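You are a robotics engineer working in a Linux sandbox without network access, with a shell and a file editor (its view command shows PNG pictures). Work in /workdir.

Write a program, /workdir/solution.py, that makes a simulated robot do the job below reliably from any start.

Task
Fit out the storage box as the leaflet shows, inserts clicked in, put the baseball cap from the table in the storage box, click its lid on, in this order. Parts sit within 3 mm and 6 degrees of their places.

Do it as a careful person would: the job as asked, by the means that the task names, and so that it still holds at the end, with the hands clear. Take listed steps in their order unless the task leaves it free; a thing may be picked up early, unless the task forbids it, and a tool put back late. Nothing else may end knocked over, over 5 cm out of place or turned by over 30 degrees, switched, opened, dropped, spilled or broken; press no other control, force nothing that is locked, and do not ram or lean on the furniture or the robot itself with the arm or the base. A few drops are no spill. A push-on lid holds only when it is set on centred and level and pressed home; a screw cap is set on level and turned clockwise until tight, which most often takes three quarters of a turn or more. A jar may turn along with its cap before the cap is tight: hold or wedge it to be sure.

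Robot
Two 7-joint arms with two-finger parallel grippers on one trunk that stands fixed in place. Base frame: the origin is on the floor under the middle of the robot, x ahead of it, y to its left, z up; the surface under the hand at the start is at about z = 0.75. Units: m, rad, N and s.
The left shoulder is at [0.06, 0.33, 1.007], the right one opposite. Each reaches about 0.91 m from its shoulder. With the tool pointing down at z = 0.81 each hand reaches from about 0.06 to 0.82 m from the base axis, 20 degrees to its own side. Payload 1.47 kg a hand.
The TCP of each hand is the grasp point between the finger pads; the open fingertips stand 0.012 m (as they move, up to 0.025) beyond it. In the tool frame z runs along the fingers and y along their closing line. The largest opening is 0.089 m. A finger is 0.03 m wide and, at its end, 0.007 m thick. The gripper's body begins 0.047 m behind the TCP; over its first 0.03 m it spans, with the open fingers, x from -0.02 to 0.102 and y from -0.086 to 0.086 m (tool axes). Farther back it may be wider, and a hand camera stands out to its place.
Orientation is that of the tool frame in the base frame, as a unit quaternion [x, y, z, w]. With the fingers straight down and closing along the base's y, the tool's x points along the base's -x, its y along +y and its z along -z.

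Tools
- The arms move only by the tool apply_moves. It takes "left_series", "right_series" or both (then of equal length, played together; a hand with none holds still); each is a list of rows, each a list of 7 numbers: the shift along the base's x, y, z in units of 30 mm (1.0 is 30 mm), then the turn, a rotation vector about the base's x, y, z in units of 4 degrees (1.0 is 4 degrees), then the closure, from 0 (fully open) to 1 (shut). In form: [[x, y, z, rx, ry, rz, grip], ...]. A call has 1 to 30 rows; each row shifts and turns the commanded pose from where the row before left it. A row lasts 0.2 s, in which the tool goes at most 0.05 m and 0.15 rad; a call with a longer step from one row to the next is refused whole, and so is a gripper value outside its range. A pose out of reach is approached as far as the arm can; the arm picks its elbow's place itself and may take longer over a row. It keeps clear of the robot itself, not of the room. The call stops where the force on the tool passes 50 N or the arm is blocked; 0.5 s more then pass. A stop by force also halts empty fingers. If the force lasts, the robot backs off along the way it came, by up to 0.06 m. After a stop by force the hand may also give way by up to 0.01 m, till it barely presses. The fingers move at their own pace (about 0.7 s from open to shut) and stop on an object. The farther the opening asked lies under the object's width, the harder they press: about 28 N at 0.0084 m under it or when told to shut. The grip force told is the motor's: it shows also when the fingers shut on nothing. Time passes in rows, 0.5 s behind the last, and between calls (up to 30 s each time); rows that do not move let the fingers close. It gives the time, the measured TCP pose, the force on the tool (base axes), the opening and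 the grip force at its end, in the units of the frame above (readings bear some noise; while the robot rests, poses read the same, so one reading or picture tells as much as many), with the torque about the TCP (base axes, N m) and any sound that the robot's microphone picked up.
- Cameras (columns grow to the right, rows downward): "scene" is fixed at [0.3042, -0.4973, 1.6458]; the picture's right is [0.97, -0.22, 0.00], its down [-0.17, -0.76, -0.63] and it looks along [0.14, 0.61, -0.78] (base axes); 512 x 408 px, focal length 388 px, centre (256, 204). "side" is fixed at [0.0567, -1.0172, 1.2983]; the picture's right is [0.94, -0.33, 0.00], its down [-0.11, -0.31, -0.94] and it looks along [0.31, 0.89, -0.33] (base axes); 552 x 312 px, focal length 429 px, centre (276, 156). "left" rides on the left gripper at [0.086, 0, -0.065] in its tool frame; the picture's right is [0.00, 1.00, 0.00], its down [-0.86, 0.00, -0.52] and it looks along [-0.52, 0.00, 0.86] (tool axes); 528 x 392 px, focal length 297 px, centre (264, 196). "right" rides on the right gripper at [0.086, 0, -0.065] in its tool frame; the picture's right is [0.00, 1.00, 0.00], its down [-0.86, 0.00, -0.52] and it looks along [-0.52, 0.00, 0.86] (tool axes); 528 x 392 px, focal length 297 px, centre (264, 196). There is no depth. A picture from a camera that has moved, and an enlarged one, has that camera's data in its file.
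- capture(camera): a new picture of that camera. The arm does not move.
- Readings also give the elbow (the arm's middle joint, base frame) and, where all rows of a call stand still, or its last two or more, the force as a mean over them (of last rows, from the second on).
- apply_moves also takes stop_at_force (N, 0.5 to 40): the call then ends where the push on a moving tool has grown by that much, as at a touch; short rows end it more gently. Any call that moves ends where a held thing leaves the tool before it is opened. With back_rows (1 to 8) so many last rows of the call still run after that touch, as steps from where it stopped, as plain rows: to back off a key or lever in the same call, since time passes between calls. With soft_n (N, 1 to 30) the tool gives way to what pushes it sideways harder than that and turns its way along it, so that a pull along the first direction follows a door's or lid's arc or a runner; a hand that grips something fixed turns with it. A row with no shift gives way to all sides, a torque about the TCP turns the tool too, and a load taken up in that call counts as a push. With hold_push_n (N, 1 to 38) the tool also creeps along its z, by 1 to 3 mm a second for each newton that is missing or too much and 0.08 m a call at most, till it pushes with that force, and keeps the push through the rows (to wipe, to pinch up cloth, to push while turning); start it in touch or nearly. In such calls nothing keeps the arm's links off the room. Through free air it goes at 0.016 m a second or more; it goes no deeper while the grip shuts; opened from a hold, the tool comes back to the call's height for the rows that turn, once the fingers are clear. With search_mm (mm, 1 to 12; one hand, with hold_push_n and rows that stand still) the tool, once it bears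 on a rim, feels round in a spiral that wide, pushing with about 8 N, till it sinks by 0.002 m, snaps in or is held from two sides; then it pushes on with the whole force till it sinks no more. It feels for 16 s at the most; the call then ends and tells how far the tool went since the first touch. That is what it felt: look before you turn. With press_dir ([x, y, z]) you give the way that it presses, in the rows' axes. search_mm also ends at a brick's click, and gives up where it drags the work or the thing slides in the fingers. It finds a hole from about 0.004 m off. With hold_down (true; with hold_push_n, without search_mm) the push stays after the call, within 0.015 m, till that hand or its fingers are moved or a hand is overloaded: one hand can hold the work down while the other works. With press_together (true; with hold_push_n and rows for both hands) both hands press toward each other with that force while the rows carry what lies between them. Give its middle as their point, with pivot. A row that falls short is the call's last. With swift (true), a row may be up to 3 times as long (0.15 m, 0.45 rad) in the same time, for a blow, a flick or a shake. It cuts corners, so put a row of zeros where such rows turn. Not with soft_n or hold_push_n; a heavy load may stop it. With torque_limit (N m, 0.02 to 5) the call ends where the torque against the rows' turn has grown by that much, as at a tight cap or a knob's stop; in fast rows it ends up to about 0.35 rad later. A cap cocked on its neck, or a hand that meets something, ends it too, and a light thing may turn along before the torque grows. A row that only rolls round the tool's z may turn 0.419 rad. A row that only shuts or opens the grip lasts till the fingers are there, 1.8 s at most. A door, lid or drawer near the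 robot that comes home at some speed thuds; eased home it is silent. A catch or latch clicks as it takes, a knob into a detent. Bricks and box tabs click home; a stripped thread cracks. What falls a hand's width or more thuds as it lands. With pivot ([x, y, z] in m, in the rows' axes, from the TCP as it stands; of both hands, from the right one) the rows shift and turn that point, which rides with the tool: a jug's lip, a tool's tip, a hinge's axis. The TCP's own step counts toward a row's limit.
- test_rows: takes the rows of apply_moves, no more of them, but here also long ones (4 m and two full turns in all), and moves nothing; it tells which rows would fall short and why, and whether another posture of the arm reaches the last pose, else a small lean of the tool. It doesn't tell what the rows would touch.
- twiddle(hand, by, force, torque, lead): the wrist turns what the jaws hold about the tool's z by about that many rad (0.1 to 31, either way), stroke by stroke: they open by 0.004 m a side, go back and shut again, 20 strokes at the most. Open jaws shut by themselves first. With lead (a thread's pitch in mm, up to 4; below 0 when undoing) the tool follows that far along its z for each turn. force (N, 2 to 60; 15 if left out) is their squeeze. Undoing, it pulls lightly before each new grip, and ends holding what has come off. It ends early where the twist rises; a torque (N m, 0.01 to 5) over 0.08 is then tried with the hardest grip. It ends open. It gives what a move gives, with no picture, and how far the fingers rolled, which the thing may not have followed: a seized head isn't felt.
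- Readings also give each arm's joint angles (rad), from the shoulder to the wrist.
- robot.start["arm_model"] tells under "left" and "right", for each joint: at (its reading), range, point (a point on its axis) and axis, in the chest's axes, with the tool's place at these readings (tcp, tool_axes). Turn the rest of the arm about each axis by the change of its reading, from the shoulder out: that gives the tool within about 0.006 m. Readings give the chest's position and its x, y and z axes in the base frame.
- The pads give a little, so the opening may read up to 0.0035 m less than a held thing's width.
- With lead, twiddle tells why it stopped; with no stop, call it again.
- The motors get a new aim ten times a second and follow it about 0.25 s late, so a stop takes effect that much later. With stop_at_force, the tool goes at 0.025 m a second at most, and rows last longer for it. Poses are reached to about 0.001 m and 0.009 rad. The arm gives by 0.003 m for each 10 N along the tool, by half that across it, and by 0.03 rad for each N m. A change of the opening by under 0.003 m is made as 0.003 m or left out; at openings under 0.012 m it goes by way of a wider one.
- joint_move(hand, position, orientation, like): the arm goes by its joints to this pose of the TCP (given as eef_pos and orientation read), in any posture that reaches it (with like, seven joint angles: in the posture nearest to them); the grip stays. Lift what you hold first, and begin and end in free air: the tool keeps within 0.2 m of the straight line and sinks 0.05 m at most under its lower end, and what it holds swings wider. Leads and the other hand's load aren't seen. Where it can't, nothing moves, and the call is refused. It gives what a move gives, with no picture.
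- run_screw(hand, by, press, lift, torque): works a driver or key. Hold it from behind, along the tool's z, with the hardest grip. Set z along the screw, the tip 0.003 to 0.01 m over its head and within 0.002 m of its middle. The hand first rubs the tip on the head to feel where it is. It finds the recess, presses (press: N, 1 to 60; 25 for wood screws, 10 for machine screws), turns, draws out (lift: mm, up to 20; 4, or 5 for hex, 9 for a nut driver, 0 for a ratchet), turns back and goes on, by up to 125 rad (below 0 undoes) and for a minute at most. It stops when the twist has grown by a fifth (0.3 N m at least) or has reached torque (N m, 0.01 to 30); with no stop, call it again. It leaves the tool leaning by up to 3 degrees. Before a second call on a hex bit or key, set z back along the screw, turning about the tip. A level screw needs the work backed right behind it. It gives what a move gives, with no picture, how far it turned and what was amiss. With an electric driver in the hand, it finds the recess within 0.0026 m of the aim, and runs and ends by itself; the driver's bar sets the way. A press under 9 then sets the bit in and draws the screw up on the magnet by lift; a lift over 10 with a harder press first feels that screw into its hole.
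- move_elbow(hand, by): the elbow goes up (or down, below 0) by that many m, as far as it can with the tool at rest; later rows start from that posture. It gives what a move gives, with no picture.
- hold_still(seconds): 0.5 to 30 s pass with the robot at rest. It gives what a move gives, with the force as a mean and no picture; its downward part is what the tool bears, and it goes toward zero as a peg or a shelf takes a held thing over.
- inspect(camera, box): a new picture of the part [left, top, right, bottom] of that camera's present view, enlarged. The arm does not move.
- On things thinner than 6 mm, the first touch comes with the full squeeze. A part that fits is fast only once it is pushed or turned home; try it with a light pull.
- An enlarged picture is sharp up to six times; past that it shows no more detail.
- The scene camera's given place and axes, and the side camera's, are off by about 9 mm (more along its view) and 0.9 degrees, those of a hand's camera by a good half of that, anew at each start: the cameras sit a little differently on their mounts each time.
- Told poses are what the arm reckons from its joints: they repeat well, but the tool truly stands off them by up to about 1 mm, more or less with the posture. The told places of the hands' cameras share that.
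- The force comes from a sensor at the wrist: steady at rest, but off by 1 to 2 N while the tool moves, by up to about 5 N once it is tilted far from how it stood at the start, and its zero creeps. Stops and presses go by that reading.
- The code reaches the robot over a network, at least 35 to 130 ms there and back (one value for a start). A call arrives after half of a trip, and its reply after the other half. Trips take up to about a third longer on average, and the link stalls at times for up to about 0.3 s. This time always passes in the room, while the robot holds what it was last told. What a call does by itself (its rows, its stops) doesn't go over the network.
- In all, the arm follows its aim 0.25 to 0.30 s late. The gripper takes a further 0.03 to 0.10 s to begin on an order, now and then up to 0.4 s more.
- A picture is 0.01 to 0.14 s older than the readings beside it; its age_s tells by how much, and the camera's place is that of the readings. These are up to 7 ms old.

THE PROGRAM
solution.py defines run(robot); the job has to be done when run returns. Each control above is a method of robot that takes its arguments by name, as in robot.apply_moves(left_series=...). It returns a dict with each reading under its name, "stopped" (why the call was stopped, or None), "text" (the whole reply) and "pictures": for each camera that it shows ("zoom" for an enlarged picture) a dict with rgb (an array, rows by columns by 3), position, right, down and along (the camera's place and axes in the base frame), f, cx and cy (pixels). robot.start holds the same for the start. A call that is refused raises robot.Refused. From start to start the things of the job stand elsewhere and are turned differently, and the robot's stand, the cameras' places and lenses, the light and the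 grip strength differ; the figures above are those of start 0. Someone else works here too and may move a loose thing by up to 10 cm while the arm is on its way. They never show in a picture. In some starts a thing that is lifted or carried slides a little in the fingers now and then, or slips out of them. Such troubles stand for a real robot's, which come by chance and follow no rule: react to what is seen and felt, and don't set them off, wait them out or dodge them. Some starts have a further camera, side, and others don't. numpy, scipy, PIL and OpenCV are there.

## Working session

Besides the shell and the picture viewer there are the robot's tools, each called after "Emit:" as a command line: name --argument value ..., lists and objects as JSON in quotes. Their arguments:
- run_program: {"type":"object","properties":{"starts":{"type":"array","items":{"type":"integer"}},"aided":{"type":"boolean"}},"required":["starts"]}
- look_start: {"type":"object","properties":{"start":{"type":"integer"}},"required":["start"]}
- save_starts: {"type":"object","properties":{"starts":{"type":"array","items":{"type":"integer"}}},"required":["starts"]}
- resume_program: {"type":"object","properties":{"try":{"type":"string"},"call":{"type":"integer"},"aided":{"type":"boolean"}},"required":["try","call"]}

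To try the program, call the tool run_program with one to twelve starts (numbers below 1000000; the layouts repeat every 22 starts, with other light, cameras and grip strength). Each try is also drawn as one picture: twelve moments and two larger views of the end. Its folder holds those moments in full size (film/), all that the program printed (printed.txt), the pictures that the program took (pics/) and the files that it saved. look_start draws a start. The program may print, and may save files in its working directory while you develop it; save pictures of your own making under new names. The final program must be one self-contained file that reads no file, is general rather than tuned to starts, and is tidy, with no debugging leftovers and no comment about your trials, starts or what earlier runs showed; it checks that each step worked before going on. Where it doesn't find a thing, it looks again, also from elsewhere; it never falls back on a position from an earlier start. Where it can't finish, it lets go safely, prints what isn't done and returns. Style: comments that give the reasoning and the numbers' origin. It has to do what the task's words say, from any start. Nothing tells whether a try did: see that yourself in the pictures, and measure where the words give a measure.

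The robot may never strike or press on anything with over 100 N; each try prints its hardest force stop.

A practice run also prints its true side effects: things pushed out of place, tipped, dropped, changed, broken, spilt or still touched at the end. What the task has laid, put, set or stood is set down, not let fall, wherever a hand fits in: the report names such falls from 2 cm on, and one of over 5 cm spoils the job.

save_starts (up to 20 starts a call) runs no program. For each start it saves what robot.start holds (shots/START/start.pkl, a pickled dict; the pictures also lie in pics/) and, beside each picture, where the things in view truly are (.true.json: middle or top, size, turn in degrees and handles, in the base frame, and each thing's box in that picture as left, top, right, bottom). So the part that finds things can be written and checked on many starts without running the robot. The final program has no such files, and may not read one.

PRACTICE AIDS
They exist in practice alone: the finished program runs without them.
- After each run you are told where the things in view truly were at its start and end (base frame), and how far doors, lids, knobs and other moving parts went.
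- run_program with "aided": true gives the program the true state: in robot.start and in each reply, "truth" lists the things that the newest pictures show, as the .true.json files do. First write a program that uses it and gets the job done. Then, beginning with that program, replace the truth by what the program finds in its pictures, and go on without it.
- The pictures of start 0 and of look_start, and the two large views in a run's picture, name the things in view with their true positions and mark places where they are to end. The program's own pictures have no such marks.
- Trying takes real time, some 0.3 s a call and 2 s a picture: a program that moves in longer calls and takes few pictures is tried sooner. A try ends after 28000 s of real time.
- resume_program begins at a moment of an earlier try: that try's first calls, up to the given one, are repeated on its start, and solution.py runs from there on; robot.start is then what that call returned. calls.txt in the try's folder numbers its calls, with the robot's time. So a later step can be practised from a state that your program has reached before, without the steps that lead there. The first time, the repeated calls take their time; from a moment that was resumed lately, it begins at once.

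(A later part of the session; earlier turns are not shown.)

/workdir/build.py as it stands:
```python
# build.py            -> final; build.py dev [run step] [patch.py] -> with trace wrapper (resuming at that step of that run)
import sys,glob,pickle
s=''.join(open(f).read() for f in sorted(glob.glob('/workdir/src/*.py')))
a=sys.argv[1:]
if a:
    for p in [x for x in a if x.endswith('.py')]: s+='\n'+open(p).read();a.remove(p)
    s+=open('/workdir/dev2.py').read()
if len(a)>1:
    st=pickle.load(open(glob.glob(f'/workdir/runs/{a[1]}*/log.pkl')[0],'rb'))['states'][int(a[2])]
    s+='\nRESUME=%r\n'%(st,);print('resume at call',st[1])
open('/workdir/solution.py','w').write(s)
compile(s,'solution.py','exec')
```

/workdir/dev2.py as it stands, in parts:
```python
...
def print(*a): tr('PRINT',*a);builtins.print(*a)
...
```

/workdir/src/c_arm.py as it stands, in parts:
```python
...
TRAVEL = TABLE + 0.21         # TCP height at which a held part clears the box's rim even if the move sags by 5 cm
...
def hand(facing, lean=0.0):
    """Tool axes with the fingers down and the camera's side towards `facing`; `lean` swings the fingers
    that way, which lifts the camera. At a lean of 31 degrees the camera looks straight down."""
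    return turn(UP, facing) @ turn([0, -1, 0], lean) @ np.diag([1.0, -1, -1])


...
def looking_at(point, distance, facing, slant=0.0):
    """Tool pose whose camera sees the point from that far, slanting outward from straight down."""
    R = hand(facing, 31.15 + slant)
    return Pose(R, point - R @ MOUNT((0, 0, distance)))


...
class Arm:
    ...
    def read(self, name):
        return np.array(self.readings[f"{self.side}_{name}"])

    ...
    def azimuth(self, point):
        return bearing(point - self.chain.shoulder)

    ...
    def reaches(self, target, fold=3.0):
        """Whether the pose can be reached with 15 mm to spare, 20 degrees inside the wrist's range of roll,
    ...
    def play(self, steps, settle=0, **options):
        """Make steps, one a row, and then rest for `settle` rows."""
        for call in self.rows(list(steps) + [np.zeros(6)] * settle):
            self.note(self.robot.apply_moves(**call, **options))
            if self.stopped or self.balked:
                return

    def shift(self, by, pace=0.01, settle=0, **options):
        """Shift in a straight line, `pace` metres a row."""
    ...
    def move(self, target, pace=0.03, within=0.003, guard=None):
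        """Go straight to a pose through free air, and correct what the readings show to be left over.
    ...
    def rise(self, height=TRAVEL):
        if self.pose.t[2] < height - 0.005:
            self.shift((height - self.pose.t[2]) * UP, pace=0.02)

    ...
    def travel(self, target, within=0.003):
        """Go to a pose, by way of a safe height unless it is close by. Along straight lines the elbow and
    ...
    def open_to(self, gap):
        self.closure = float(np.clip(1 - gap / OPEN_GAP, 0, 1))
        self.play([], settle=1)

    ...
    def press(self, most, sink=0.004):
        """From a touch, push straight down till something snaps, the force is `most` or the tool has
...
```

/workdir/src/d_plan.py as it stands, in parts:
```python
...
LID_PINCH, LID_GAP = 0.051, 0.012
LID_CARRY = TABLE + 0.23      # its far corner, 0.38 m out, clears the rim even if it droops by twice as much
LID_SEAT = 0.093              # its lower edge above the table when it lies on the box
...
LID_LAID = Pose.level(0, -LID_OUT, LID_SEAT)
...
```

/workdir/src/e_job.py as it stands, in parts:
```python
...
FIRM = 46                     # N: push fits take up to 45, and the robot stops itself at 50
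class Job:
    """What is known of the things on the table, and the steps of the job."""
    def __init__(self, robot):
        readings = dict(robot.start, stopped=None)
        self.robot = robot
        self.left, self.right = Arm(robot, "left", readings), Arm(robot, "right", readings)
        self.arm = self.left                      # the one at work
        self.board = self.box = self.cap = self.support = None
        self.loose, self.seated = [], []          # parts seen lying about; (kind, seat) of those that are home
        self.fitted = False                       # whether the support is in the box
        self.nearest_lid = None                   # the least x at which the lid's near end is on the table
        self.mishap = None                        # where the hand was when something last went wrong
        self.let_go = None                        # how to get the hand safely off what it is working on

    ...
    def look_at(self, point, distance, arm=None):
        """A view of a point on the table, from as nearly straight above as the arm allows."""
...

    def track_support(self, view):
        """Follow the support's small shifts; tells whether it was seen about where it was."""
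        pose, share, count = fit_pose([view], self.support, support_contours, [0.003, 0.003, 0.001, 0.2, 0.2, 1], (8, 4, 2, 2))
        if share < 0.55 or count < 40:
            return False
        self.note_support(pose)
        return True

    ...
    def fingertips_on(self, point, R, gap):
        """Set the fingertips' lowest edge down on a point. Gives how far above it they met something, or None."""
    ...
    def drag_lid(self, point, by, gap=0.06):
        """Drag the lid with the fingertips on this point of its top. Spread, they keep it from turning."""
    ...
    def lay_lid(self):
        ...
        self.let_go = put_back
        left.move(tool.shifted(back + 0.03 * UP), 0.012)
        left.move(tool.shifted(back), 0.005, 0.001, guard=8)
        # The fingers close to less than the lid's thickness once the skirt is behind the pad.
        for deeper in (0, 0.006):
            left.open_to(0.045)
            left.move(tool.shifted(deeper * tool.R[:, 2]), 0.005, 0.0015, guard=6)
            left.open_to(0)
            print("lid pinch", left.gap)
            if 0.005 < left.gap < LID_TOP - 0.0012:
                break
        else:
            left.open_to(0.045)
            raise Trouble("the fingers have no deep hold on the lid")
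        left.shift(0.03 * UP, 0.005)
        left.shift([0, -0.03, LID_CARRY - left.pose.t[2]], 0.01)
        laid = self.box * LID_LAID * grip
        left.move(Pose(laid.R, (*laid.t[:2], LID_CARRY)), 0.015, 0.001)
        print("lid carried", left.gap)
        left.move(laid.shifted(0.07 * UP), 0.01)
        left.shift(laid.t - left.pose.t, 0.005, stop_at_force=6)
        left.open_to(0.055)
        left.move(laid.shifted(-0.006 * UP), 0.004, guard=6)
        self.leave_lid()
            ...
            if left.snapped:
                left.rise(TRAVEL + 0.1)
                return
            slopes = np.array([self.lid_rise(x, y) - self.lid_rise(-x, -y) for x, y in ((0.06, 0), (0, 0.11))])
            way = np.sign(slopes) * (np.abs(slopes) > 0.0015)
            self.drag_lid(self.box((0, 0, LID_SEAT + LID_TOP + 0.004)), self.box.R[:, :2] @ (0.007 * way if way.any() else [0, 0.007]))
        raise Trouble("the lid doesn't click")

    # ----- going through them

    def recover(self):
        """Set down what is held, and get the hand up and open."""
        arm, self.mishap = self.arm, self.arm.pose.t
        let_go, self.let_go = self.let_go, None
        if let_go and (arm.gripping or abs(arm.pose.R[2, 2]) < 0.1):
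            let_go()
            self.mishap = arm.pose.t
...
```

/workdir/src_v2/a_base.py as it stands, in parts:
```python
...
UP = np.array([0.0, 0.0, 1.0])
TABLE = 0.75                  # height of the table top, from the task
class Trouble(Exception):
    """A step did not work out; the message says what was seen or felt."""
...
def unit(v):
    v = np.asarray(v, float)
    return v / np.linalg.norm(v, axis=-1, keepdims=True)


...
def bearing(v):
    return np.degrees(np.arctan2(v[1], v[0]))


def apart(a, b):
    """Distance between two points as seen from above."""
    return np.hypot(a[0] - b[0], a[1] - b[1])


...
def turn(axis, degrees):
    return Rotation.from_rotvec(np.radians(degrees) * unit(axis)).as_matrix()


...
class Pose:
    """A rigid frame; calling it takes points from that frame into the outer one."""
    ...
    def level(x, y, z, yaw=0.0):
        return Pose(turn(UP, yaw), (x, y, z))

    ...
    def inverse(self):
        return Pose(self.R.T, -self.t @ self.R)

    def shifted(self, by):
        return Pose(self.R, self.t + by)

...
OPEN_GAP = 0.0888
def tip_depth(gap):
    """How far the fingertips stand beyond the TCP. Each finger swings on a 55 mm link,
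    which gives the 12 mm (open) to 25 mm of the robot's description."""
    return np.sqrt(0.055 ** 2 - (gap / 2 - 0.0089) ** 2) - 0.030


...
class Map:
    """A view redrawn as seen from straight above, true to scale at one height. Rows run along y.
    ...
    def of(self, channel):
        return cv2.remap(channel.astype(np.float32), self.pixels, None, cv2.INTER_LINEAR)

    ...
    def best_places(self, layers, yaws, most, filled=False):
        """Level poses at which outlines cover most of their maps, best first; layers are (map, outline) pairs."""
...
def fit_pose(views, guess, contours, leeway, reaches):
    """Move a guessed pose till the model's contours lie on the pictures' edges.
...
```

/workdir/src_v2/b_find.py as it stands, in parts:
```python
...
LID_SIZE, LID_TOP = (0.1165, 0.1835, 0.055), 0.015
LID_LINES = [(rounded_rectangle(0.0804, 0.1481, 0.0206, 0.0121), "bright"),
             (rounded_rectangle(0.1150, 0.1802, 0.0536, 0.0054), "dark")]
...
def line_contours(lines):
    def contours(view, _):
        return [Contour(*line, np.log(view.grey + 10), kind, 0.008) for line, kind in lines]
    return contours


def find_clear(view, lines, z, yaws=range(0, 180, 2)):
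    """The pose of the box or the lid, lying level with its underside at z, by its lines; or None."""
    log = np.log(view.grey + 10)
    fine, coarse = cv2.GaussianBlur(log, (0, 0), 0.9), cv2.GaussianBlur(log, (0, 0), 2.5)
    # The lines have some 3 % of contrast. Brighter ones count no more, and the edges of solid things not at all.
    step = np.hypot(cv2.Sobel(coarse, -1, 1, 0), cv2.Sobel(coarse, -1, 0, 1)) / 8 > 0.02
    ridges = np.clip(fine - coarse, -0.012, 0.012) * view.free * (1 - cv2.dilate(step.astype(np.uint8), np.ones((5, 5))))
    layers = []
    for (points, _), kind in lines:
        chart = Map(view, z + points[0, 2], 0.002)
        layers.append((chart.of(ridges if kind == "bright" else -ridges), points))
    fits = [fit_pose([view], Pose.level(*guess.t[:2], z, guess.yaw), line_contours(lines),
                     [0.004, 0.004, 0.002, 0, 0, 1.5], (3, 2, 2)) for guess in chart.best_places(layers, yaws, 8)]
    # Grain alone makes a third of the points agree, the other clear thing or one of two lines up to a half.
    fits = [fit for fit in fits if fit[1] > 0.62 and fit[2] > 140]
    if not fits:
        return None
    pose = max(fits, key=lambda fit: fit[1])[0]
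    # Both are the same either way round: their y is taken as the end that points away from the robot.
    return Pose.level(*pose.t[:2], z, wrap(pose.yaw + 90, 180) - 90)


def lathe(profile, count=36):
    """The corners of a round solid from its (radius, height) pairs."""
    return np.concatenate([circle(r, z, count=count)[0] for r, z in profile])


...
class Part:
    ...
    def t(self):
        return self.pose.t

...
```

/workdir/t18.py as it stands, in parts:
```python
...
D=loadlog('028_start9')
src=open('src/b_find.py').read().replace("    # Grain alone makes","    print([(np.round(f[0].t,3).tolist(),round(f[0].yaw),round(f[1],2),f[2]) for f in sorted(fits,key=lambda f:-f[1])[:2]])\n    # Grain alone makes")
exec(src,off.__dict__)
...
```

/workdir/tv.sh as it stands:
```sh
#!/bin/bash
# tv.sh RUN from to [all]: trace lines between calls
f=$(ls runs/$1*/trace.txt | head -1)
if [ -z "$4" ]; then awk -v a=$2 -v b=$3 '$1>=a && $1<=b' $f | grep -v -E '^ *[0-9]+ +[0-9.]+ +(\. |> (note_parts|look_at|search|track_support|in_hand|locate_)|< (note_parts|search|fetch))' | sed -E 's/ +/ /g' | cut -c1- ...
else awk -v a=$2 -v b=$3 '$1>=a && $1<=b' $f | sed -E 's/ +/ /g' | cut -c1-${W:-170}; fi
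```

```bash
cd /workdir; grep -h -E "==== step|PRINT|cpu" runs/037_start3/trace.txt | cut -c1-150; grep -h -E "==== step|cpu" runs/037_start0/trace.txt | cut -c1-100; W=150 ./tv.sh 037_start0 150 215 all
```

```text
   0    0.0 ==== step 0 looking over the table
  22   37.6 ==== step 1 laying in the crown support
  58   91.9 ==== step 2 fitting a brim rest
  76  120.1 PRINT fitting a brim rest: what the left hand held has slipped out
 127  189.1 ==== step 3 fitting a cedar ring
 172  254.1 ==== step 4 fitting a cedar ring
 217  316.6 ==== step 5 fitting a drying capsule
 231  339.7 PRINT fitting a drying capsule: what the left hand held has slipped out
 304  457.5 ==== step 6 fitting a drying capsule
 363  555.0 PRINT fitting a drying capsule: what the left hand held has slipped out
 443  679.4 ==== step 7 checking the inserts
 447  682.0   PRINT check brim rest 1.0 [-0.0008  0.0007 -0.001 ] True
 447  682.0   PRINT check cedar ring 1.0 [-0.      0.0001  0.0033] True
 447  682.0   PRINT check cedar ring 1.0 [0.0005 0.0001 0.0002] True
 447  682.0   PRINT check drying capsule 1.0 [-0.0008  0.0004 -0.0014] True
 447  682.0   PRINT check drying capsule 1.0 [ 0.0008  0.0006 -0.0023] True
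 447  682.0 ==== step 8 centring the crown support
 466  710.0 ==== step 9 putting in the cap
 479  737.6   PRINT cap pinch [0.7292 0.1459 0.7807] 0.0023 28.0
 491  762.8   PRINT cap in box [0.0689 0.1153]
 491  762.8 ==== step 10 clicking the lid on
 497  773.0     PRINT lid [0.5507 0.6705 0.75  ] -89.94783411889671 0.7494707752865732 [0.    0.026 0.   ] 35.0
 516  802.8     PRINT lid [0.5512 0.6962 0.75  ] -89.66580800247311 0.7493298828887092 [0.    0.001 0.   ] 35.0
 525  824.5     PRINT lid pinch 0.0149
 526  831.1     PRINT lid lifted 0.0116
 550  871.8   PRINT lid on box [0.0004 0.0015 0.093 ] -0.3802107420475238
 567  895.2 PRINT The box is fitted out, the cap is in it and the lid is clicked on.
 567  895.2 cpu 36
   0    0.0 ==== step 0 looking over the table
  22   37.2 ==== step 1 laying in the crown support
  57   91.8 ==== step 2 fitting a brim rest
 135  208.9 ==== step 3 fitting a cedar ring
 180  275.7 ==== step 4 fitting a cedar ring
 230  345.5 ==== step 5 fitting a drying capsule
 328  493.8 ==== step 6 fitting a drying capsule
 404  610.1 ==== step 7 checking the inserts
 408  612.9 ==== step 8 centring the crown support
 431  646.4 ==== step 9 putting in the cap
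 470  736.7 ==== step 10 clicking the lid on
 664 1037.4 cpu 75
 150 237.7 . l apply 2 [0.6564 0.4028 0.892 ] F [ 0. 0.2 -0.3] g 0.0372 26.4 
 151 237.7 PIC 22 left ar ring [0.661, 0.402, 0.871] y-29.0 t0; capsule [0.552, -0.114, 0.768] y95.0 t91
 151 237.7 > in_hand . Ring P([-0.0051 0. 0.0202] yaw 0.0 tilt 155.0)
 151 237.7 < in_hand P([-0.0047 0. 0.0214] yaw -0.0 tilt 155.7)
 151 237.7 > track_support .
 151 237.7 < track_support True
 152 240.1 . l apply 8 [0.6564 0.4016 0.8084] F [ 0. 0.2 -0.2] g 0.0372 25.8 
 153 240.1 PIC 23 left ar ring [0.661, 0.4, 0.788] y-29.0 t0; ar ring [0.467, -0.126, 0.766] y-17.0 t0
 153 240.1 > in_hand . Ring P([-0.0047 0. 0.0214] yaw -0.0 tilt 155.7)
 153 240.1 < in_hand P([-0.0044 0.0001 0.0212] yaw -0.0 tilt 155.9)
 153 240.1 > track_support .
 153 240.1 < track_support True
 154 241.7 . l apply 3 [0.6567 0.4012 0.8014] F [-0.2 0.2 -0.1] g 0.0372 26.4 
 155 242.7 . l apply 2 [0.656 0.4024 0.8014] F [ 0.1 0.2 -0.1] g 0.0372 26.7 
 156 243.8 . l apply 2 [0.6557 0.4012 0.8002] F [-0.1 0.3 -0.5] g 0.0372 26.4 
 157 244.8 . l apply 2 [0.6568 0.4023 0.8012] F [-0.1 -0.2 -0.4] g 0.0372 26.6 
 157 244.8 > touch 0.0260
 158 248.3 . l apply 18 [0.657 0.4027 0.7852] F [-0.2 -0.2 0.5] g 0.0372 26.3 stopped in row 14 (left hand): the force on the tool changed by as much 
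 159 249.5 . l apply 3 [0.6573 0.4026 0.785 ] F [-1.1 -0.2 2.6] g 0.0372 26.4 
 160 250.4 . l apply 1 [0.6564 0.4026 0.7853] F [ 0.4 -0.2 0.4] g 0.0372 26.0 
 160 250.4 < touch True
 160 250.4 > press 6
 161 251.2 . l apply 1 [0.6568 0.4027 0.7852] F [-0.6 -0.3 2.5] g 0.0372 26.2 
 162 252.1 . l apply 1 [0.657 0.4028 0.7851] F [-0.3 0.1 3.8] g 0.0372 26.2 
 163 252.9 . l apply 1 [0.6571 0.4027 0.7851] F [-0.8 0. 5.2] g 0.0372 26.4 
 164 254.0 . l apply 2 [0.657 0.4029 0.7852] F [-0.2 0.2 0.5] g 0.0372 26.6 
 164 254.0 > release left 0.0420
 165 255.0 . l apply 1 [0.6569 0.4029 0.7851] F [-0.1 0.4 -0.2] g 0.042 0.1 
 166 257.2 . l apply 8 [0.6569 0.4025 0.8298] F [-0.1 0. -0.6] g 0.042 0.0 
 166 257.2 > fingertips_on [0.6617 0.4031 0.7699] [[ 0.9656 0.0275 0.2587]
 167 258.5 . l apply 1 [0.6569 0.4025 0.8298] F [-0.2 -0.1 -0.5] g 0.0112 0.1 
 168 259.8 . l apply 3 [0.6675 0.404 0.8264] F [-0.4 -0.1 -0.2] g 0.0112 0.0 
 169 261.4 . l apply 5 [0.6662 0.4026 0.8113] F [ 0. 0. -0.3] g 0.0112 0.1 
 170 262.4 . l apply 2 [0.6673 0.4033 0.8115] F [-0.3 0.1 -0.4] g 0.0112 0.0 
 170 262.4 > touch 0.0200
 171 265.2 . l apply 14 [0.6673 0.4029 0.8004] F [-0.6 0.1 0.2] g 0.0112 0.0 stopped in row 11 (left hand): the force on the tool changed by as much a
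 172 266.5 . l apply 3 [0.6675 0.403 0.8003] F [-1.3 0.1 3.1] g 0.0112 0.0 
 173 267.3 . l apply 1 [0.6675 0.403 0.8004] F [-0.4 0.1 0.5] g 0.0112 0.1 
 173 267.3 < touch True
 173 267.3 < fingertips_on True
 173 267.3 > press 46
 174 268.2 . l apply 1 [0.6676 0.403 0.8002] F [-1.8 -0.2 4.5] g 0.0112 0.0 
 175 269.0 . l apply 1 [0.6679 0.4032 0.8002] F [-2.6 -0.5 8.2] g 0.0112 0.6 
 176 269.9 . l apply 1 [0.6677 0.403 0.799 ] F [-2.7 -0.1 10.5] g 0.0112 0.1 ['heard: snap']
 177 270.9 . l apply 2 [0.6679 0.403 0.7991] F [-0.5 0.1 2.3] g 0.0112 0.0 
 178 272.2 . l apply 3 [0.6669 0.4028 0.8291] F [-0.2 0.2 -0.3] g 0.0112 0.1 
 179 274.2 . l apply 7 [0.6667 0.4031 0.9596] F [-0.2 0.4 -0.2] g 0.0112 0.1 
 180 275.7 . l apply 1 [0.6671 0.403 0.9595] F [-0.3 0. -0.1] g 0.0888 0.0 
 180 275.7 ==== step 4 fitting a cedar ring
 180 275.7 > insert Ring [0 0.0920]
 180 275.7 > fetch Ring
 180 275.7 > seek Ring
 180 275.7 > search cedar ring . [ 0.468 -0.1255 0.7645] 0.2500
 180 275.7 > look_at [ 0.468 -0.1255 0.7645] 0.2500 None
 180 275.7 > repose P([ 0.4277 -0.1255 0.96 ] yaw 0.0 tilt 148.8)
 181 278.3 . l joint 0 [ 0.4276 -0.1257 0.9603] F [-0.4 0.5 -0.6] g 0.0888 0.0 
 182 280.4 . l apply 7 [ 0.4276 -0.1256 0.8994] F [-0.1 0.1 -0.2] g 0.0888 0.1 
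 183 280.4 PIC 24 left support [0.654, 0.402, 0.774] y-89.0 t0; ar ring [0.662, 0.402, 0.763] y-28.0 t0
 183 280.4 > note_parts .
 183 280.4 < note_parts [RingP([ 0.4673 -0.126 0.7657] yaw -0.5 tilt 1.9)1.00 CapsuleP([ 0.5102 -0.2769 0.7607] yaw -33.1 tilt 87.3)1.00 CapsuleP([ 0.
 183 280.4 < search RingP([ 0.4673 -0.126 0.7657] yaw -0.5 tilt 1.9)1.00
 183 280.4 < seek RingP([ 0.4673 -0.126 0.7657] yaw -0.5 tilt 1.9)1.00
 183 280.4 > pick left RingP([ 0.4673 -0.126 0.7657] yaw -0.5 tilt 1.9)1.00 Grip(lean 25 face -45 open 0.053 seats True) .
 184 282.2 . l apply 1 [ 0.4276 -0.1257 0.8997] F [-0.2 0.2 -0.3] g 0.0528 0.0 
 184 282.2 > reach_down left P([ 0.4645 -0.1232 0.8365] yaw -45.0 tilt 155.0) .
 185 283.6 . l apply 4 [ 0.4272 -0.1253 0.9599] F [ 0.2 0.2 -0.8] g 0.0528 0.1 
 185 283.6 > repose P([ 0.4645 -0.1232 0.96 ] yaw -45.0 tilt 155.0)
 186 286.0 . l joint 0 [ 0.4648 -0.1238 0.9599] F [ 0.2 -0.5 -0.3] g 0.0528 0.0 
 187 289.0 . l apply 12 [ 0.4647 -0.1219 0.8367] F [ 0.1 -0.4 -0.2] g 0.0528 0.1 
 188 289.0 PIC 25 left 
 189 290.4 . l apply 3 [ 0.4646 -0.1223 0.8215] F [0.4 0. 0.1] g 0.0528 0.1 
 190 293.0 . l apply 10 [ 0.4643 -0.1227 0.7865] F [-0.1 -0.2 -0.2] g 0.0528 0.1 
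 191 294.3 . l apply 1 [ 0.4642 -0.1226 0.7866] F [-0.1 -0.2 0.3] g 0.0372 25.9 
 192 295.9 . l apply 5 [ 0.4641 -0.1227 0.8171] F [ 0. -0.1 -0.4] g 0.0372 26.7 
 192 295.9 < pick P([-0.0051 -0. 0.0202] yaw -0.0 tilt 155.0)
 192 295.9 < fetch P([-0.0051 -0. 0.0202] yaw -0.0 tilt 155.0)
 192 295.9 > carry left Ring P([-0.0051 -0. 0.0202] yaw -0.0 tilt 155.0) P([0.7408 0.4035 0.8924] yaw 1.0 tilt 155.0) .
 194 301.1 . l apply 21 [0.7402 0.403 0.8921] F [ 0.2 0.3 -0.5] g 0.0372 27.2 
 195 302.1 . l apply 2 [0.7411 0.4038 0.8921] F [-0.3 0.2 -0.2] g 0.0372 26.2 
 196 302.1 PIC 26 left ar ring [0.745, 0.403, 0.871] y29.0 t0
 196 302.1 > in_hand . Ring P([-0.0051 -0. 0.0202] yaw -0.0 tilt 155.0)
 196 302.1 < in_hand P([-0.0048 -0. 0.0208] yaw 0.0 tilt 156.0)
 196 302.1 > track_support .
 196 302.1 < track_support True
 197 304.9 . l apply 9 [0.7413 0.4034 0.8079] F [-0.1 0.3 -0.2] g 0.0372 26.7 
 198 304.9 PIC 27 left ar ring [0.745, 0.402, 0.787] y29.0 t0
 198 304.9 > in_hand . Ring P([-0.0048 -0. 0.0208] yaw 0.0 tilt 156.0)
 198 304.9 < in_hand P([-0.0046 0.0001 0.0207] yaw 0.0 tilt 156.1)
 198 304.9 > track_support .
 198 304.9 < track_support True
 199 306.3 . l apply 3 [0.7425 0.4042 0.8013] F [-0.6 -0.2 -0.4] g 0.0372 26.5 
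 200 307.4 . l apply 2 [0.7414 0.4044 0.8012] F [-0.2 0. -0.4] g 0.0372 26.0 
 201 308.6 . l apply 2 [0.7416 0.4043 0.8 ] F [ 0.1 0. -0.5] g 0.0372 26.1 
 202 309.6 . l apply 2 [0.7426 0.4045 0.8013] F [-0.6 0. -0.5] g 0.0372 26.3 
 202 309.6 > touch 0.0260
 203 313.1 . l apply 18 [0.7427 0.404 0.7851] F [-0.5 0.1 0.2] g 0.0372 26.3 stopped in row 14 (left hand): the force on the tool changed by as much a
 204 314.3 . l apply 3 [0.7427 0.4041 0.7849] F [-0.6 -0.1 2.3] g 0.0372 26.9 
 205 315.1 . l apply 1 [0.7417 0.4043 0.7852] F [ 0.5 -0.2 0.3] g 0.0372 26.2 
 205 315.1 < touch True
 205 315.1 > press 6
 206 316.0 . l apply 1 [0.7428 0.4043 0.7851] F [-1.7 0.2 2.3] g 0.0372 26.2 
 207 316.8 . l apply 1 [0.7425 0.4045 0.7849] F [ 0. -0.2 3.7] g 0.0372 26.6 
 208 317.7 . l apply 1 [0.742 0.4043 0.7849] F [0.6 0.3 3.7] g 0.0372 26.3 
 209 318.5 . l apply 1 [0.7422 0.4043 0.7849] F [-0.9 0.2 5.2] g 0.0372 26.8 
 210 319.6 . l apply 2 [0.7424 0.4045 0.785 ] F [-0.4 -0.1 0.3] g 0.0372 26.2 
 210 319.6 > release left 0.0420
 211 320.6 . l apply 1 [0.7432 0.4042 0.7847] F [-0.6 0.1 -0.3] g 0.0424 0.0 
 212 322.9 . l apply 8 [0.7426 0.404 0.8295] F [-0.3 0. -0.7] g 0.0424 0.2 
 212 322.9 > fingertips_on [0.7465 0.4044 0.77 ] [[ 0.9658 0.0161 0.2588]
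 213 324.1 . l apply 1 [0.7426 0.404 0.8294] F [-0.2 0. -0.5] g 0.0112 0.0 
 214 325.4 . l apply 3 [0.751 0.4051 0.827 ] F [ 0. -0.3 -0.4] g 0.0112 0.0 
 215 327.0 . l apply 5 [0.7526 0.4047 0.8111] F [-0.3 -0.2 -0.4] g 0.0112 0.0 
```

```bash
cd /workdir; cp -r src src_v3; python3 - <<'E'
import re
p='src/b_find.py';s=open(p).read()
old=s[s.index("def find_clear("):s.index("def lathe(")]
new='''def find_clear(view, lines, z, tilt=0):
    """The pose of the box or the lid by its lines, or None. Its underside is at z, and level unless a
    tilt (degrees) is allowed for."""
    log = np.log(view.grey + 10)
    fine, coarse = cv2.GaussianBlur(log, (0, 0), 0.9), cv2.GaussianBlur(log, (0, 0), 2.5)
    # The lines have some 3 % of contrast. Brighter ones count no more, and the edges of solid things not at all.
    step = np.hypot(cv2.Sobel(coarse, -1, 1, 0), cv2.Sobel(coarse, -1, 0, 1)) / 8 > 0.02
    ridges = np.clip(fine - coarse, -0.012, 0.012) * view.free * (1 - cv2.dilate(step.astype(np.uint8), np.ones((5, 5))))
    layers = []
    for (points, _), kind in lines:
        chart = Map(view, z + points[0, 2], 0.002)
        layers.append((chart.of(ridges if kind == "bright" else -ridges), points))
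    # With the lid on the box their outer lines cancel, so the inner line is also tried alone.
    guesses = chart.best_places(layers, range(0, 180, 2), 6) + chart.best_places(layers[:1], range(0, 180, 2), 5)
    fits = [fit_pose([view], Pose.level(*guess.t[:2], z, guess.yaw), line_contours(lines),
                     [0.004, 0.004, 0.002, tilt, tilt, 1.5], (5, 3, 2, 2) if tilt else (3, 2, 2)) for guess in guesses]
    # Grain alone makes a third of the points agree, the other clear thing or one of two lines up to a half.
    fits = [fit for fit in fits if fit[1] > 0.62 and fit[2] > 140]
    if not fits:
        return None
    pose = max(fits, key=lambda fit: fit[1])[0]
    # Both are the same either way round: their y is taken as the end that points away from the robot.
    pose = pose * Pose.level(0, 0, 0, 180 * (pose.R[0, 1] < 0))
    return pose if tilt else Pose.level(*pose.t[:2], z, pose.yaw)


'''
s=s.replace(old,new);open(p,'w').write(s)

p='src/e_job.py';s=open(p).read()
s=s.replace('''        self.nearest_lid = None                   # the least x at which the lid's near end is on the table
''','''        self.nearest_lid = None                   # the least x at which the lid's near end is on the table
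        self.lid_lifted = False
''')
s=s.replace('''    def track_support(self, view):
        """Follow the support's small shifts; tells whether it was seen about where it was."""
        pose, share, count = fit_pose([view], self.support, support_contours, [0.003, 0.003, 0.001, 0.2, 0.2, 1], (8, 4, 2, 2))
''','''    def track_support(self, view, shifts=(0,)):
        """Follow the support's small shifts; tells whether it was seen about where it was."""
        fits = [fit_pose([view], self.support.shifted([x, y, 0]), support_contours, [0.003, 0.003, 0.001, 0.2, 0.2, 1], (8, 4, 2, 2))
                for x, y in product(shifts, shifts)]
        pose, share, count = max(fits, key=lambda fit: fit[1])
''')
old=s[s.index("        left.shift(0.03 * UP, 0.005)\n        left.shift([0, -0.03, LID_CARRY"):s.index("    # ----- going through them")]
new='''        self.lid_lifted, left.snapped = True, False
        left.shift(0.03 * UP, 0.005)
        left.shift([0, -0.03, LID_CARRY - left.pose.t[2]], 0.01)
        laid = self.box * LID_LAID * grip
        left.move(Pose(laid.R, (*laid.t[:2], LID_CARRY)), 0.015, 0.001)
        left.move(laid.shifted(0.07 * UP), 0.01)
        left.shift(laid.t - left.pose.t, 0.005, stop_at_force=6)
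        left.open_to(0.055)
        left.move(laid.shifted(-0.006 * UP), 0.004, guard=6)
        self.leave_lid()

    def leave_lid(self):
        """Draw the open, level fingers off the lid, and turn the hand down again."""
        left, self.let_go = self.left, None
        left.open_to(max(0.045, left.gap))
        left.shift(-(LID_PINCH + 0.015) * left.pose.R[:, 2], 0.006)
        left.rise(TRAVEL + 0.07)
        left.travel(looking_at(self.box(LID_LAID.t * [0, 0.5, 0]), 0.45, 0))

    def lid_on_box(self, expected):
        """The lid's pose in the box's frame, or None if it is not seen lying there."""
        self.left.open_to(OPEN_GAP)
        for aside in (0, 0.05):
            view = self.look_at(self.box(expected.t / 2 + [aside, 0, 0]), 0.45, self.left)
            self.track_support(view, (0, -0.012, 0.012))
            lid = find_clear(view, LID_LINES, TABLE + LID_SEAT + 0.003, tilt=2)
            if lid and apart(lid.t, self.box.t) < 0.15:
                return self.box.inverse() * lid
        return None

    def shove_lid(self, lid, by, along=0.0):
        """Move the lid on the box by a step along the box's x or y, pushing at a point that far along the skirt.
        Pushed 6 mm farther than it needs, the skirt meets the box and squares the lid."""
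        left, way = self.left, unit(by)
        point = (self.box * lid)(-way * [*LID_SIZE[:2], 0] + along * np.abs(way[[1, 0, 2]]))
        way, distance = self.box.R @ way, np.linalg.norm(by) + 0.006
        # The shut fingers come down 8 mm outside the skirt, to 8 mm under it; their edge is 15.5 mm off their middle.
        tips = point - 0.0235 * way - 0.008 * UP
        hands = (turn(way, roll) @ hand(bearing(way) + flip) for roll in (0, 20, -20, 40, -40) for flip in (0, 180))
        tools = (Pose(R, tips - R @ [0, 0, tip_depth(0)]) for R in hands)
        tool = next((tool for tool in tools if left.reaches(tool) and left.reaches(tool.shifted(distance * way))), None)
        if tool is None:
            return self.drag_lid((self.box * lid)((0, 0, LID_TOP)), distance * way)
        left.open_to(0)
        left.travel(tool.shifted(0.045 * UP))
        left.move(tool, 0.006, 0.0015, guard=6)
        # A step in the lid's underside catches on the rim 14 mm from home, and has to be lifted 2 mm. So the
        # fingers rub up and down as they push, by less than the skirt's 7 mm so that it can't pass over the rim.
        teeth = min(6, int(distance / 0.005))
        left.shift((distance + 0.008 - 0.005 * teeth) * way, 0.005)
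        up, down = np.r_[0.002 * way + 0.0017 * UP, 0, 0, 0], np.r_[-0.0005 * way - 0.00255 * UP, 0, 0, 0]
        left.play(([up] * 3 + [down] * 2) * teeth)
        left.shift(-0.008 * way)
        left.shift(0.04 * UP)

    def press_lid(self):
        left, point = self.left, self.box((0, 0, LID_SEAT + LID_TOP + 0.003))
        if self.fingertips_on(point, hand(left.azimuth(point)), 0) is None:
            raise Trouble("the lid is not felt on the box")
        left.press(FIRM)
        left.shift(0.02 * UP)

    def close_lid(self):
        left = self.left
        lid = self.lid_on_box(LID_LAID) if self.lid_lifted else None
        if lid is None:
            self.lay_lid()
            lid = self.lid_on_box(LID_LAID) or LID_LAID
        for _ in range(8):
            # The end that is farther off to the side is seen to first, if the rim would catch there.
            end = max((-0.1, 0.1), key=lambda y: abs(lid((0, y, 0))[0]))
            aside, ahead = lid((0, end, 0))[0], lid.t[1]
            print("lid on box", lid.t, lid.yaw, lid.R[2])
            if max(abs(aside), abs(ahead)) < 0.007 and lid.tilt < 1.1:
                self.press_lid()
                if left.snapped:
                    left.rise(TRAVEL + 0.1)
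                    return
            if abs(aside) > 0.010 or abs(aside) > max(0.006, abs(ahead)):
                self.shove_lid(lid, [-aside, 0, 0], end)
            elif abs(ahead) > 0.006:
                self.shove_lid(lid, [0, -ahead, 0])
            else:
                # The picture can't tell so small an offset, but the side whose skirt rides on the rim is 7 mm high.
                slope = lid.R[2, :2] * LID_SIZE[:2]
                self.shove_lid(lid, 0.003 * np.sign(lid.R[2]) * np.eye(3)[np.abs(slope).argmax()])
            lid = self.lid_on_box(Pose()) or Pose(None, LID_SEAT * UP)
        raise Trouble("the lid doesn't click")

'''
s=s.replace(old,new)
s=s.replace('''            print("lid pinch", left.gap)\n''','')
open(p,'w').write(s)
E
cat > exp/p5.py <<'E'
def _w(n):
    f=getattr(Job,n)
    def g(self,*a,**k):
        r=f(self,*a,**k)
        T=self.robot.capture(camera='scene')['truth'];t=[t for t in T if t['name']=='box lid'][0];b=[t for t in T if t['name']=='storage box'][0]
        print(n,t['centre'],t['yaw'],t.get('tilt'),t.get('foot_top_z'),b['centre'],b['yaw'])
        return r
    setattr(Job,n,g)
for n in('shove_lid','press_lid'): _w(n)
TRIES=1
Job.steps=lambda self:[0]*10+[('lid',self.close_lid)]
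E
python3 build.py dev 037_start0 10 exp/p5.py
```

```text
resume at call 470
```

Emit:
resume_program --try "037_start0" --call 470 --aided true

```text
start 0: the program ran to its end; ended at 894 s after 88 calls; force stops 0; side effects: none; picture: runs/039_start0/film.png
truly, at the start (base frame, m): storage box middle [0.652, 0.4, 0.8], turned -90.0 degrees; crown support middle [0.503, 0.096, 0.779], turned -41.0 degrees; brim rest middle [0.39, -0.218, 0.768], turned 0.0 degrees; cedar ring middle [0.386, -0.114, 0.766], turned -89.0 degrees; drying capsule middle [0.552, -0.114, 0.768], turned 98.0 degrees; cedar ring middle [0.467, -0.126, 0.766], turned -17.0 degrees; drying capsule middle [0.509, -0.277, 0.76], turned 45.0 degrees; baseball cap middle [0.766, 0.153, 0.766], its own corners [[0.63, 0.236, 0.754], [0.63, 0.09, 0.758], [0.843, 0.073, 0.77], [0.841, 0.204, 0.754]], 72% lying open; storage box top [0.652, 0.4, 0.753], turned -90.0 degrees; box lid middle [0.598, 0.713, 0.758], turned -92.0 degrees; cap storage board middle [0.455, 0.012, 0.754], turned -89.0 degrees
truly, at the end (base frame, m): storage box middle [0.667, 0.395, 0.8], turned -90.0 degrees; crown support middle [0.668, 0.395, 0.774], turned -90.0 degrees; baseball cap middle [0.68, 0.401, 0.792], its own corners [[0.533, 0.435, 0.77], [0.585, 0.303, 0.755], [0.781, 0.38, 0.78], [0.721, 0.437, 0.787]], 55% lying open; storage box top [0.667, 0.395, 0.753], turned -90.0 degrees; box lid middle [0.667, 0.395, 0.85], turned -89.0 degrees; cap brush middle [0.609, -0.528, 0.766], turned -62.0 degrees; cap storage leaflet middle [0.968, 0.47, 0.883], turned -88.0 degrees
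lid [0.597  0.7154 0.75  ] -91.20030582294075 0.8006931539669875 [0.     0.0396 0.    ] 20.0
lid [0.5979 0.7548 0.75  ] -91.23464522485475 0.8004991353040545 [0. 0. 0.] 20.0
lid on box [-0.0019 -0.0693  0.0939] 0.6436486907497838 [0.006  0.0314 0.9995]
shove_lid [0.667, 0.395, 0.851] -89.0 0 [0.843, 0.859] [0.666, 0.395, 0.8] -90.0
lid on box [0.    0.    0.093] 0.0 [0. 0. 1.]
press_lid [0.667, 0.395, 0.85] -89.0 0 [0.842, 0.858] [0.667, 0.395, 0.8] -90.0
The box is fitted out, the cap is in it and the lid is clicked on.
```

```bash
cd /workdir; cat runs/039*/printed.txt | cut -c1-200; W=140 ./tv.sh 039 505 600 all | grep -v -E "track_supp|look_at|repose" | head -70
```

```text
lid [0.597  0.7154 0.75  ] -91.20030582294075 0.8006931539669875 [0.     0.0396 0.    ] 20.0
lid [0.5979 0.7548 0.75  ] -91.23464522485475 0.8004991353040545 [0. 0. 0.] 20.0
lid on box [-0.0019 -0.0693  0.0939] 0.6436486907497838 [0.006  0.0314 0.9995]
shove_lid [0.667, 0.395, 0.851] -89.0 0 [0.843, 0.859] [0.666, 0.395, 0.8] -90.0
lid on box [0.    0.    0.093] 0.0 [0. 0. 1.]
press_lid [0.667, 0.395, 0.85] -89.0 0 [0.842, 0.858] [0.667, 0.395, 0.8] -90.0
The box is fitted out, the cap is in it and the lid is clicked on.
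 505 807.2 . l apply 14 [0.4389 0.4643 0.8529] F [0.4 0.1 1. ] g 0.0096 26.3 
 506 808.4 . l apply 1 [0.4391 0.4651 0.8509] F [ 0.7 0.2 -2. ] g 0.0548 0.0 
 507 809.7 . l apply 3 [0.4389 0.4649 0.8455] F [ 0.6 -0.3 -1.8] g 0.0548 0.0 
 507 809.7 > leave_lid
 508 810.5 . l apply 1 [0.4388 0.4648 0.8455] F [ 0.7 -0.1 -1.9] g 0.0548 0.1 
 509 813.6 . l apply 12 [0.3767 0.4861 0.8453] F [ 0.7 0.1 -1.9] g 0.0548 0.1 
 510 816.2 . l apply 10 [0.3766 0.4857 1.0304] F [ 0.4 0.1 -1.8] g 0.0548 0.1 
 511 818.9 . l joint 0 [0.5883 0.3947 1.0995] F [-0.4 -0.1 -0.7] g 0.0548 0.1 
 512 819.9 . l apply 2 [0.5881 0.3949 1.0994] F [-0.5 0.2 -0.6] g 0.0548 0.1 
 512 819.9 > lid_on_box P([ 0. -0.066 0.093] yaw 0.0 tilt 0.0)
 513 821.1 . l apply 1 [0.5881 0.3948 1.0995] F [-0.2 0.1 -0.5] g 0.0888 0.2 
 514 822.2 . l apply 2 [0.5881 0.3948 1.0994] F [-0.2 0.2 -0.9] g 0.0888 0.1 
 515 822.2 PIC 4 left box lid [0.592, 0.395, 0.853] y-89.0 t2
 516 826.9 . l joint 0 [0.5885 0.3442 1.0998] F [-0.2 -0.1 -0.6] g 0.0888 0.2 
 517 828.0 . l apply 2 [0.5887 0.3455 1.0995] F [-0.1 0.3 -0.8] g 0.0888 0.0 
 518 828.0 PIC 5 left 
 518 828.0 < lid_on_box P([-0.0019 -0.0693 0.0939] yaw 0.6 tilt 1.8)
 518 828.0 PRINT lid on box [-0.0019 -0.0693 0.0939] 0.6436486907497838 [0.006 0.0314 0.9995]
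 518 828.0 > shove_lid P([-0.0019 -0.0693 0.0939] yaw 0.6 tilt 1.8) [0 0.0693 0]
 519 832.6 . l apply 1 [0.5886 0.3456 1.0996] F [ 0.1 0.4 -0.6] g 0.0 22.3 
 520 834.7 . l joint 0 [0.3856 0.3931 0.9605] F [-0.1 0. -0.3] g 0.0 22.8 
 521 836.8 . l apply 7 [0.385 0.3924 0.8995] F [-0.4 -0.6 -0.1] g 0.0 22.7 
 522 839.4 . l apply 9 [0.3849 0.3933 0.8545] F [-0.3 0. -0.2] g 0.0 22.3 
 523 843.1 . l apply 11 [0.4374 0.3936 0.854 ] F [-0.2 -0.1 -0.3] g 0.0 22.5 
 524 849.7 . l apply 30 [0.4673 0.3936 0.8535] F [-0.1 -0.4 -0.3] g 0.0 23.0 
 525 850.5 . l apply 1 [0.4592 0.3941 0.8537] F [-0.2 -0.3 -0.4] g 0.0 22.9 
 526 852.0 . l apply 4 [0.4589 0.3932 0.8932] F [ 0. -0.1 -0.6] g 0.0 22.6 
 527 852.0 PRINT shove_lid [0.667, 0.395, 0.851] -89.0 0 [0.843, 0.859] [0.666, 0.395, 0.8] -90.0
 527 852.0 > lid_on_box P([0. 0. 0.] yaw 0.0 tilt 0.0)
 528 853.6 . l apply 1 [0.459 0.3933 0.8932] F [-0.2 -0.2 -0.3] g 0.0888 0.0 
 529 855.0 . l apply 4 [0.4592 0.3938 0.96 ] F [-0.3 -0.5 -0.6] g 0.0884 0.0 
 530 856.2 . l joint 0 [0.6212 0.3948 1.0995] F [-0.5 0.1 -0.8] g 0.0884 0.2 
 531 857.4 . l apply 2 [0.6209 0.3947 1.1002] F [ 0. 0. -0.6] g 0.0888 0.2 
 532 857.4 PIC 6 left age box [0.666, 0.395, 0.8] y-90.0 t0; support [0.667, 0.395, 0.774] y-90.0 t0; all cap [0.68, 0.401, 0.792] yNone t0.
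 533 862.4 . l joint 0 [0.6274 0.344 1.0996] F [-0.3 0. -0.7] g 0.0888 0.1 
 534 863.5 . l apply 2 [0.6273 0.3457 1.0998] F [-0.2 0.1 -0.8] g 0.0888 0.1 
 535 863.5 PIC 7 left 
 535 863.5 PRINT lid on box [0. 0. 0.093] 0.0 [0. 0. 1.]
 535 863.5 > press_lid
 535 863.5 > fingertips_on [0.6674 0.3952 0.861 ] [[ 0.9943 0.107 0. ]
 536 868.5 . l apply 1 [0.6273 0.3456 1.0997] F [ 0. 0.2 -0.8] g 0.0 22.7 
 537 870.0 . l joint 0 [0.6678 0.3951 0.9604] F [-0.1 -0.4 -0.6] g 0.0 23.2 
 538 871.7 . l apply 5 [0.6671 0.3954 0.9144] F [ 0. -0.2 -0.3] g 0.0 23.0 
 539 873.3 . l apply 5 [0.6676 0.3942 0.8997] F [-0.1 -0.3 -0.1] g 0.0 22.4 
 540 874.3 . l apply 2 [0.6671 0.3961 0.8991] F [-0.3 -0.4 -0.3] g 0.0 23.1 
 541 875.4 . l apply 2 [0.6676 0.3947 0.8989] F [-0.4 -0.1 -0.4] g 0.0 23.0 
 541 875.4 > touch 0.0220
 542 878.9 . l apply 15 [0.6676 0.3948 0.883 ] F [-0.5 -1. 0.1] g 0.0 22.3 stopped in row 14 (left hand): the force on the tool changed by a
 543 880.1 . l apply 3 [0.6677 0.3949 0.883 ] F [-1.4 -0.7 2.6] g 0.0 22.0 
 544 881.0 . l apply 1 [0.6677 0.3949 0.883 ] F [-0.5 -0.6 0.4] g 0.0 21.8 
 544 881.0 < touch True
 544 881.0 < fingertips_on -0.0023
 544 881.0 > press 46
 545 881.8 . l apply 1 [0.6677 0.3949 0.8829] F [-2.2 -0.9 4.2] g 0.0 22.2 
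 546 882.7 . l apply 1 [0.6677 0.3949 0.8828] F [-2.3 -1.2 7.6] g 0.0 22.4 
 547 883.5 . l apply 1 [0.6677 0.3948 0.8827] F [-3.5 -0.4 11.5] g 0.0 22.1 
 548 884.4 . l apply 1 [0.6678 0.3949 0.8827] F [-3.6 -0.7 15.2] g 0.0 22.3 
 549 885.2 . l apply 1 [0.6678 0.3947 0.8826] F [-0.9 0.5 17.6] g 0.0 22.3 
 550 886.0 . l apply 1 [0.6679 0.3948 0.8825] F [-4. -1. 22.1] g 0.0 21.7 
 551 886.9 . l apply 1 [0.668 0.3948 0.8825] F [-3.4 -0.1 24.2] g 0.0 22.0 
 552 887.8 . l apply 1 [0.6683 0.3946 0.8824] F [-3.3 -0.3 27.6] g 0.0 22.3 
 553 888.8 . l apply 1 [0.6681 0.3949 0.8823] F [-0.4 -0.7 30.4] g 0.0 21.6 
 554 889.7 . l apply 1 [0.6675 0.3951 0.8813] F [-3.1 -1.2 34. ] g 0.0 22.3 ['heard: snap']
 555 890.7 . l apply 2 [0.6672 0.3952 0.8817] F [ 0.3 -0.4 1.7] g 0.0 21.8 
 556 891.8 . l apply 2 [0.6676 0.3948 0.9009] F [-0.3 0. -0.4] g 0.0 22.0 
 557 891.8 PRINT press_lid [0.667, 0.395, 0.85] -89.0 0 [0.842, 0.858] [0.667, 0.395, 0.8] -90.0
 558 894.1 . l apply 8 [0.667 0.3951 1.0596] F [-0.2 -0.2 -0.6] g 0.0 22.2 
 558 894.1 PRINT The box is fitted out, the cap is in it and the lid is clicked on.
 558 894.1 cpu 22
```

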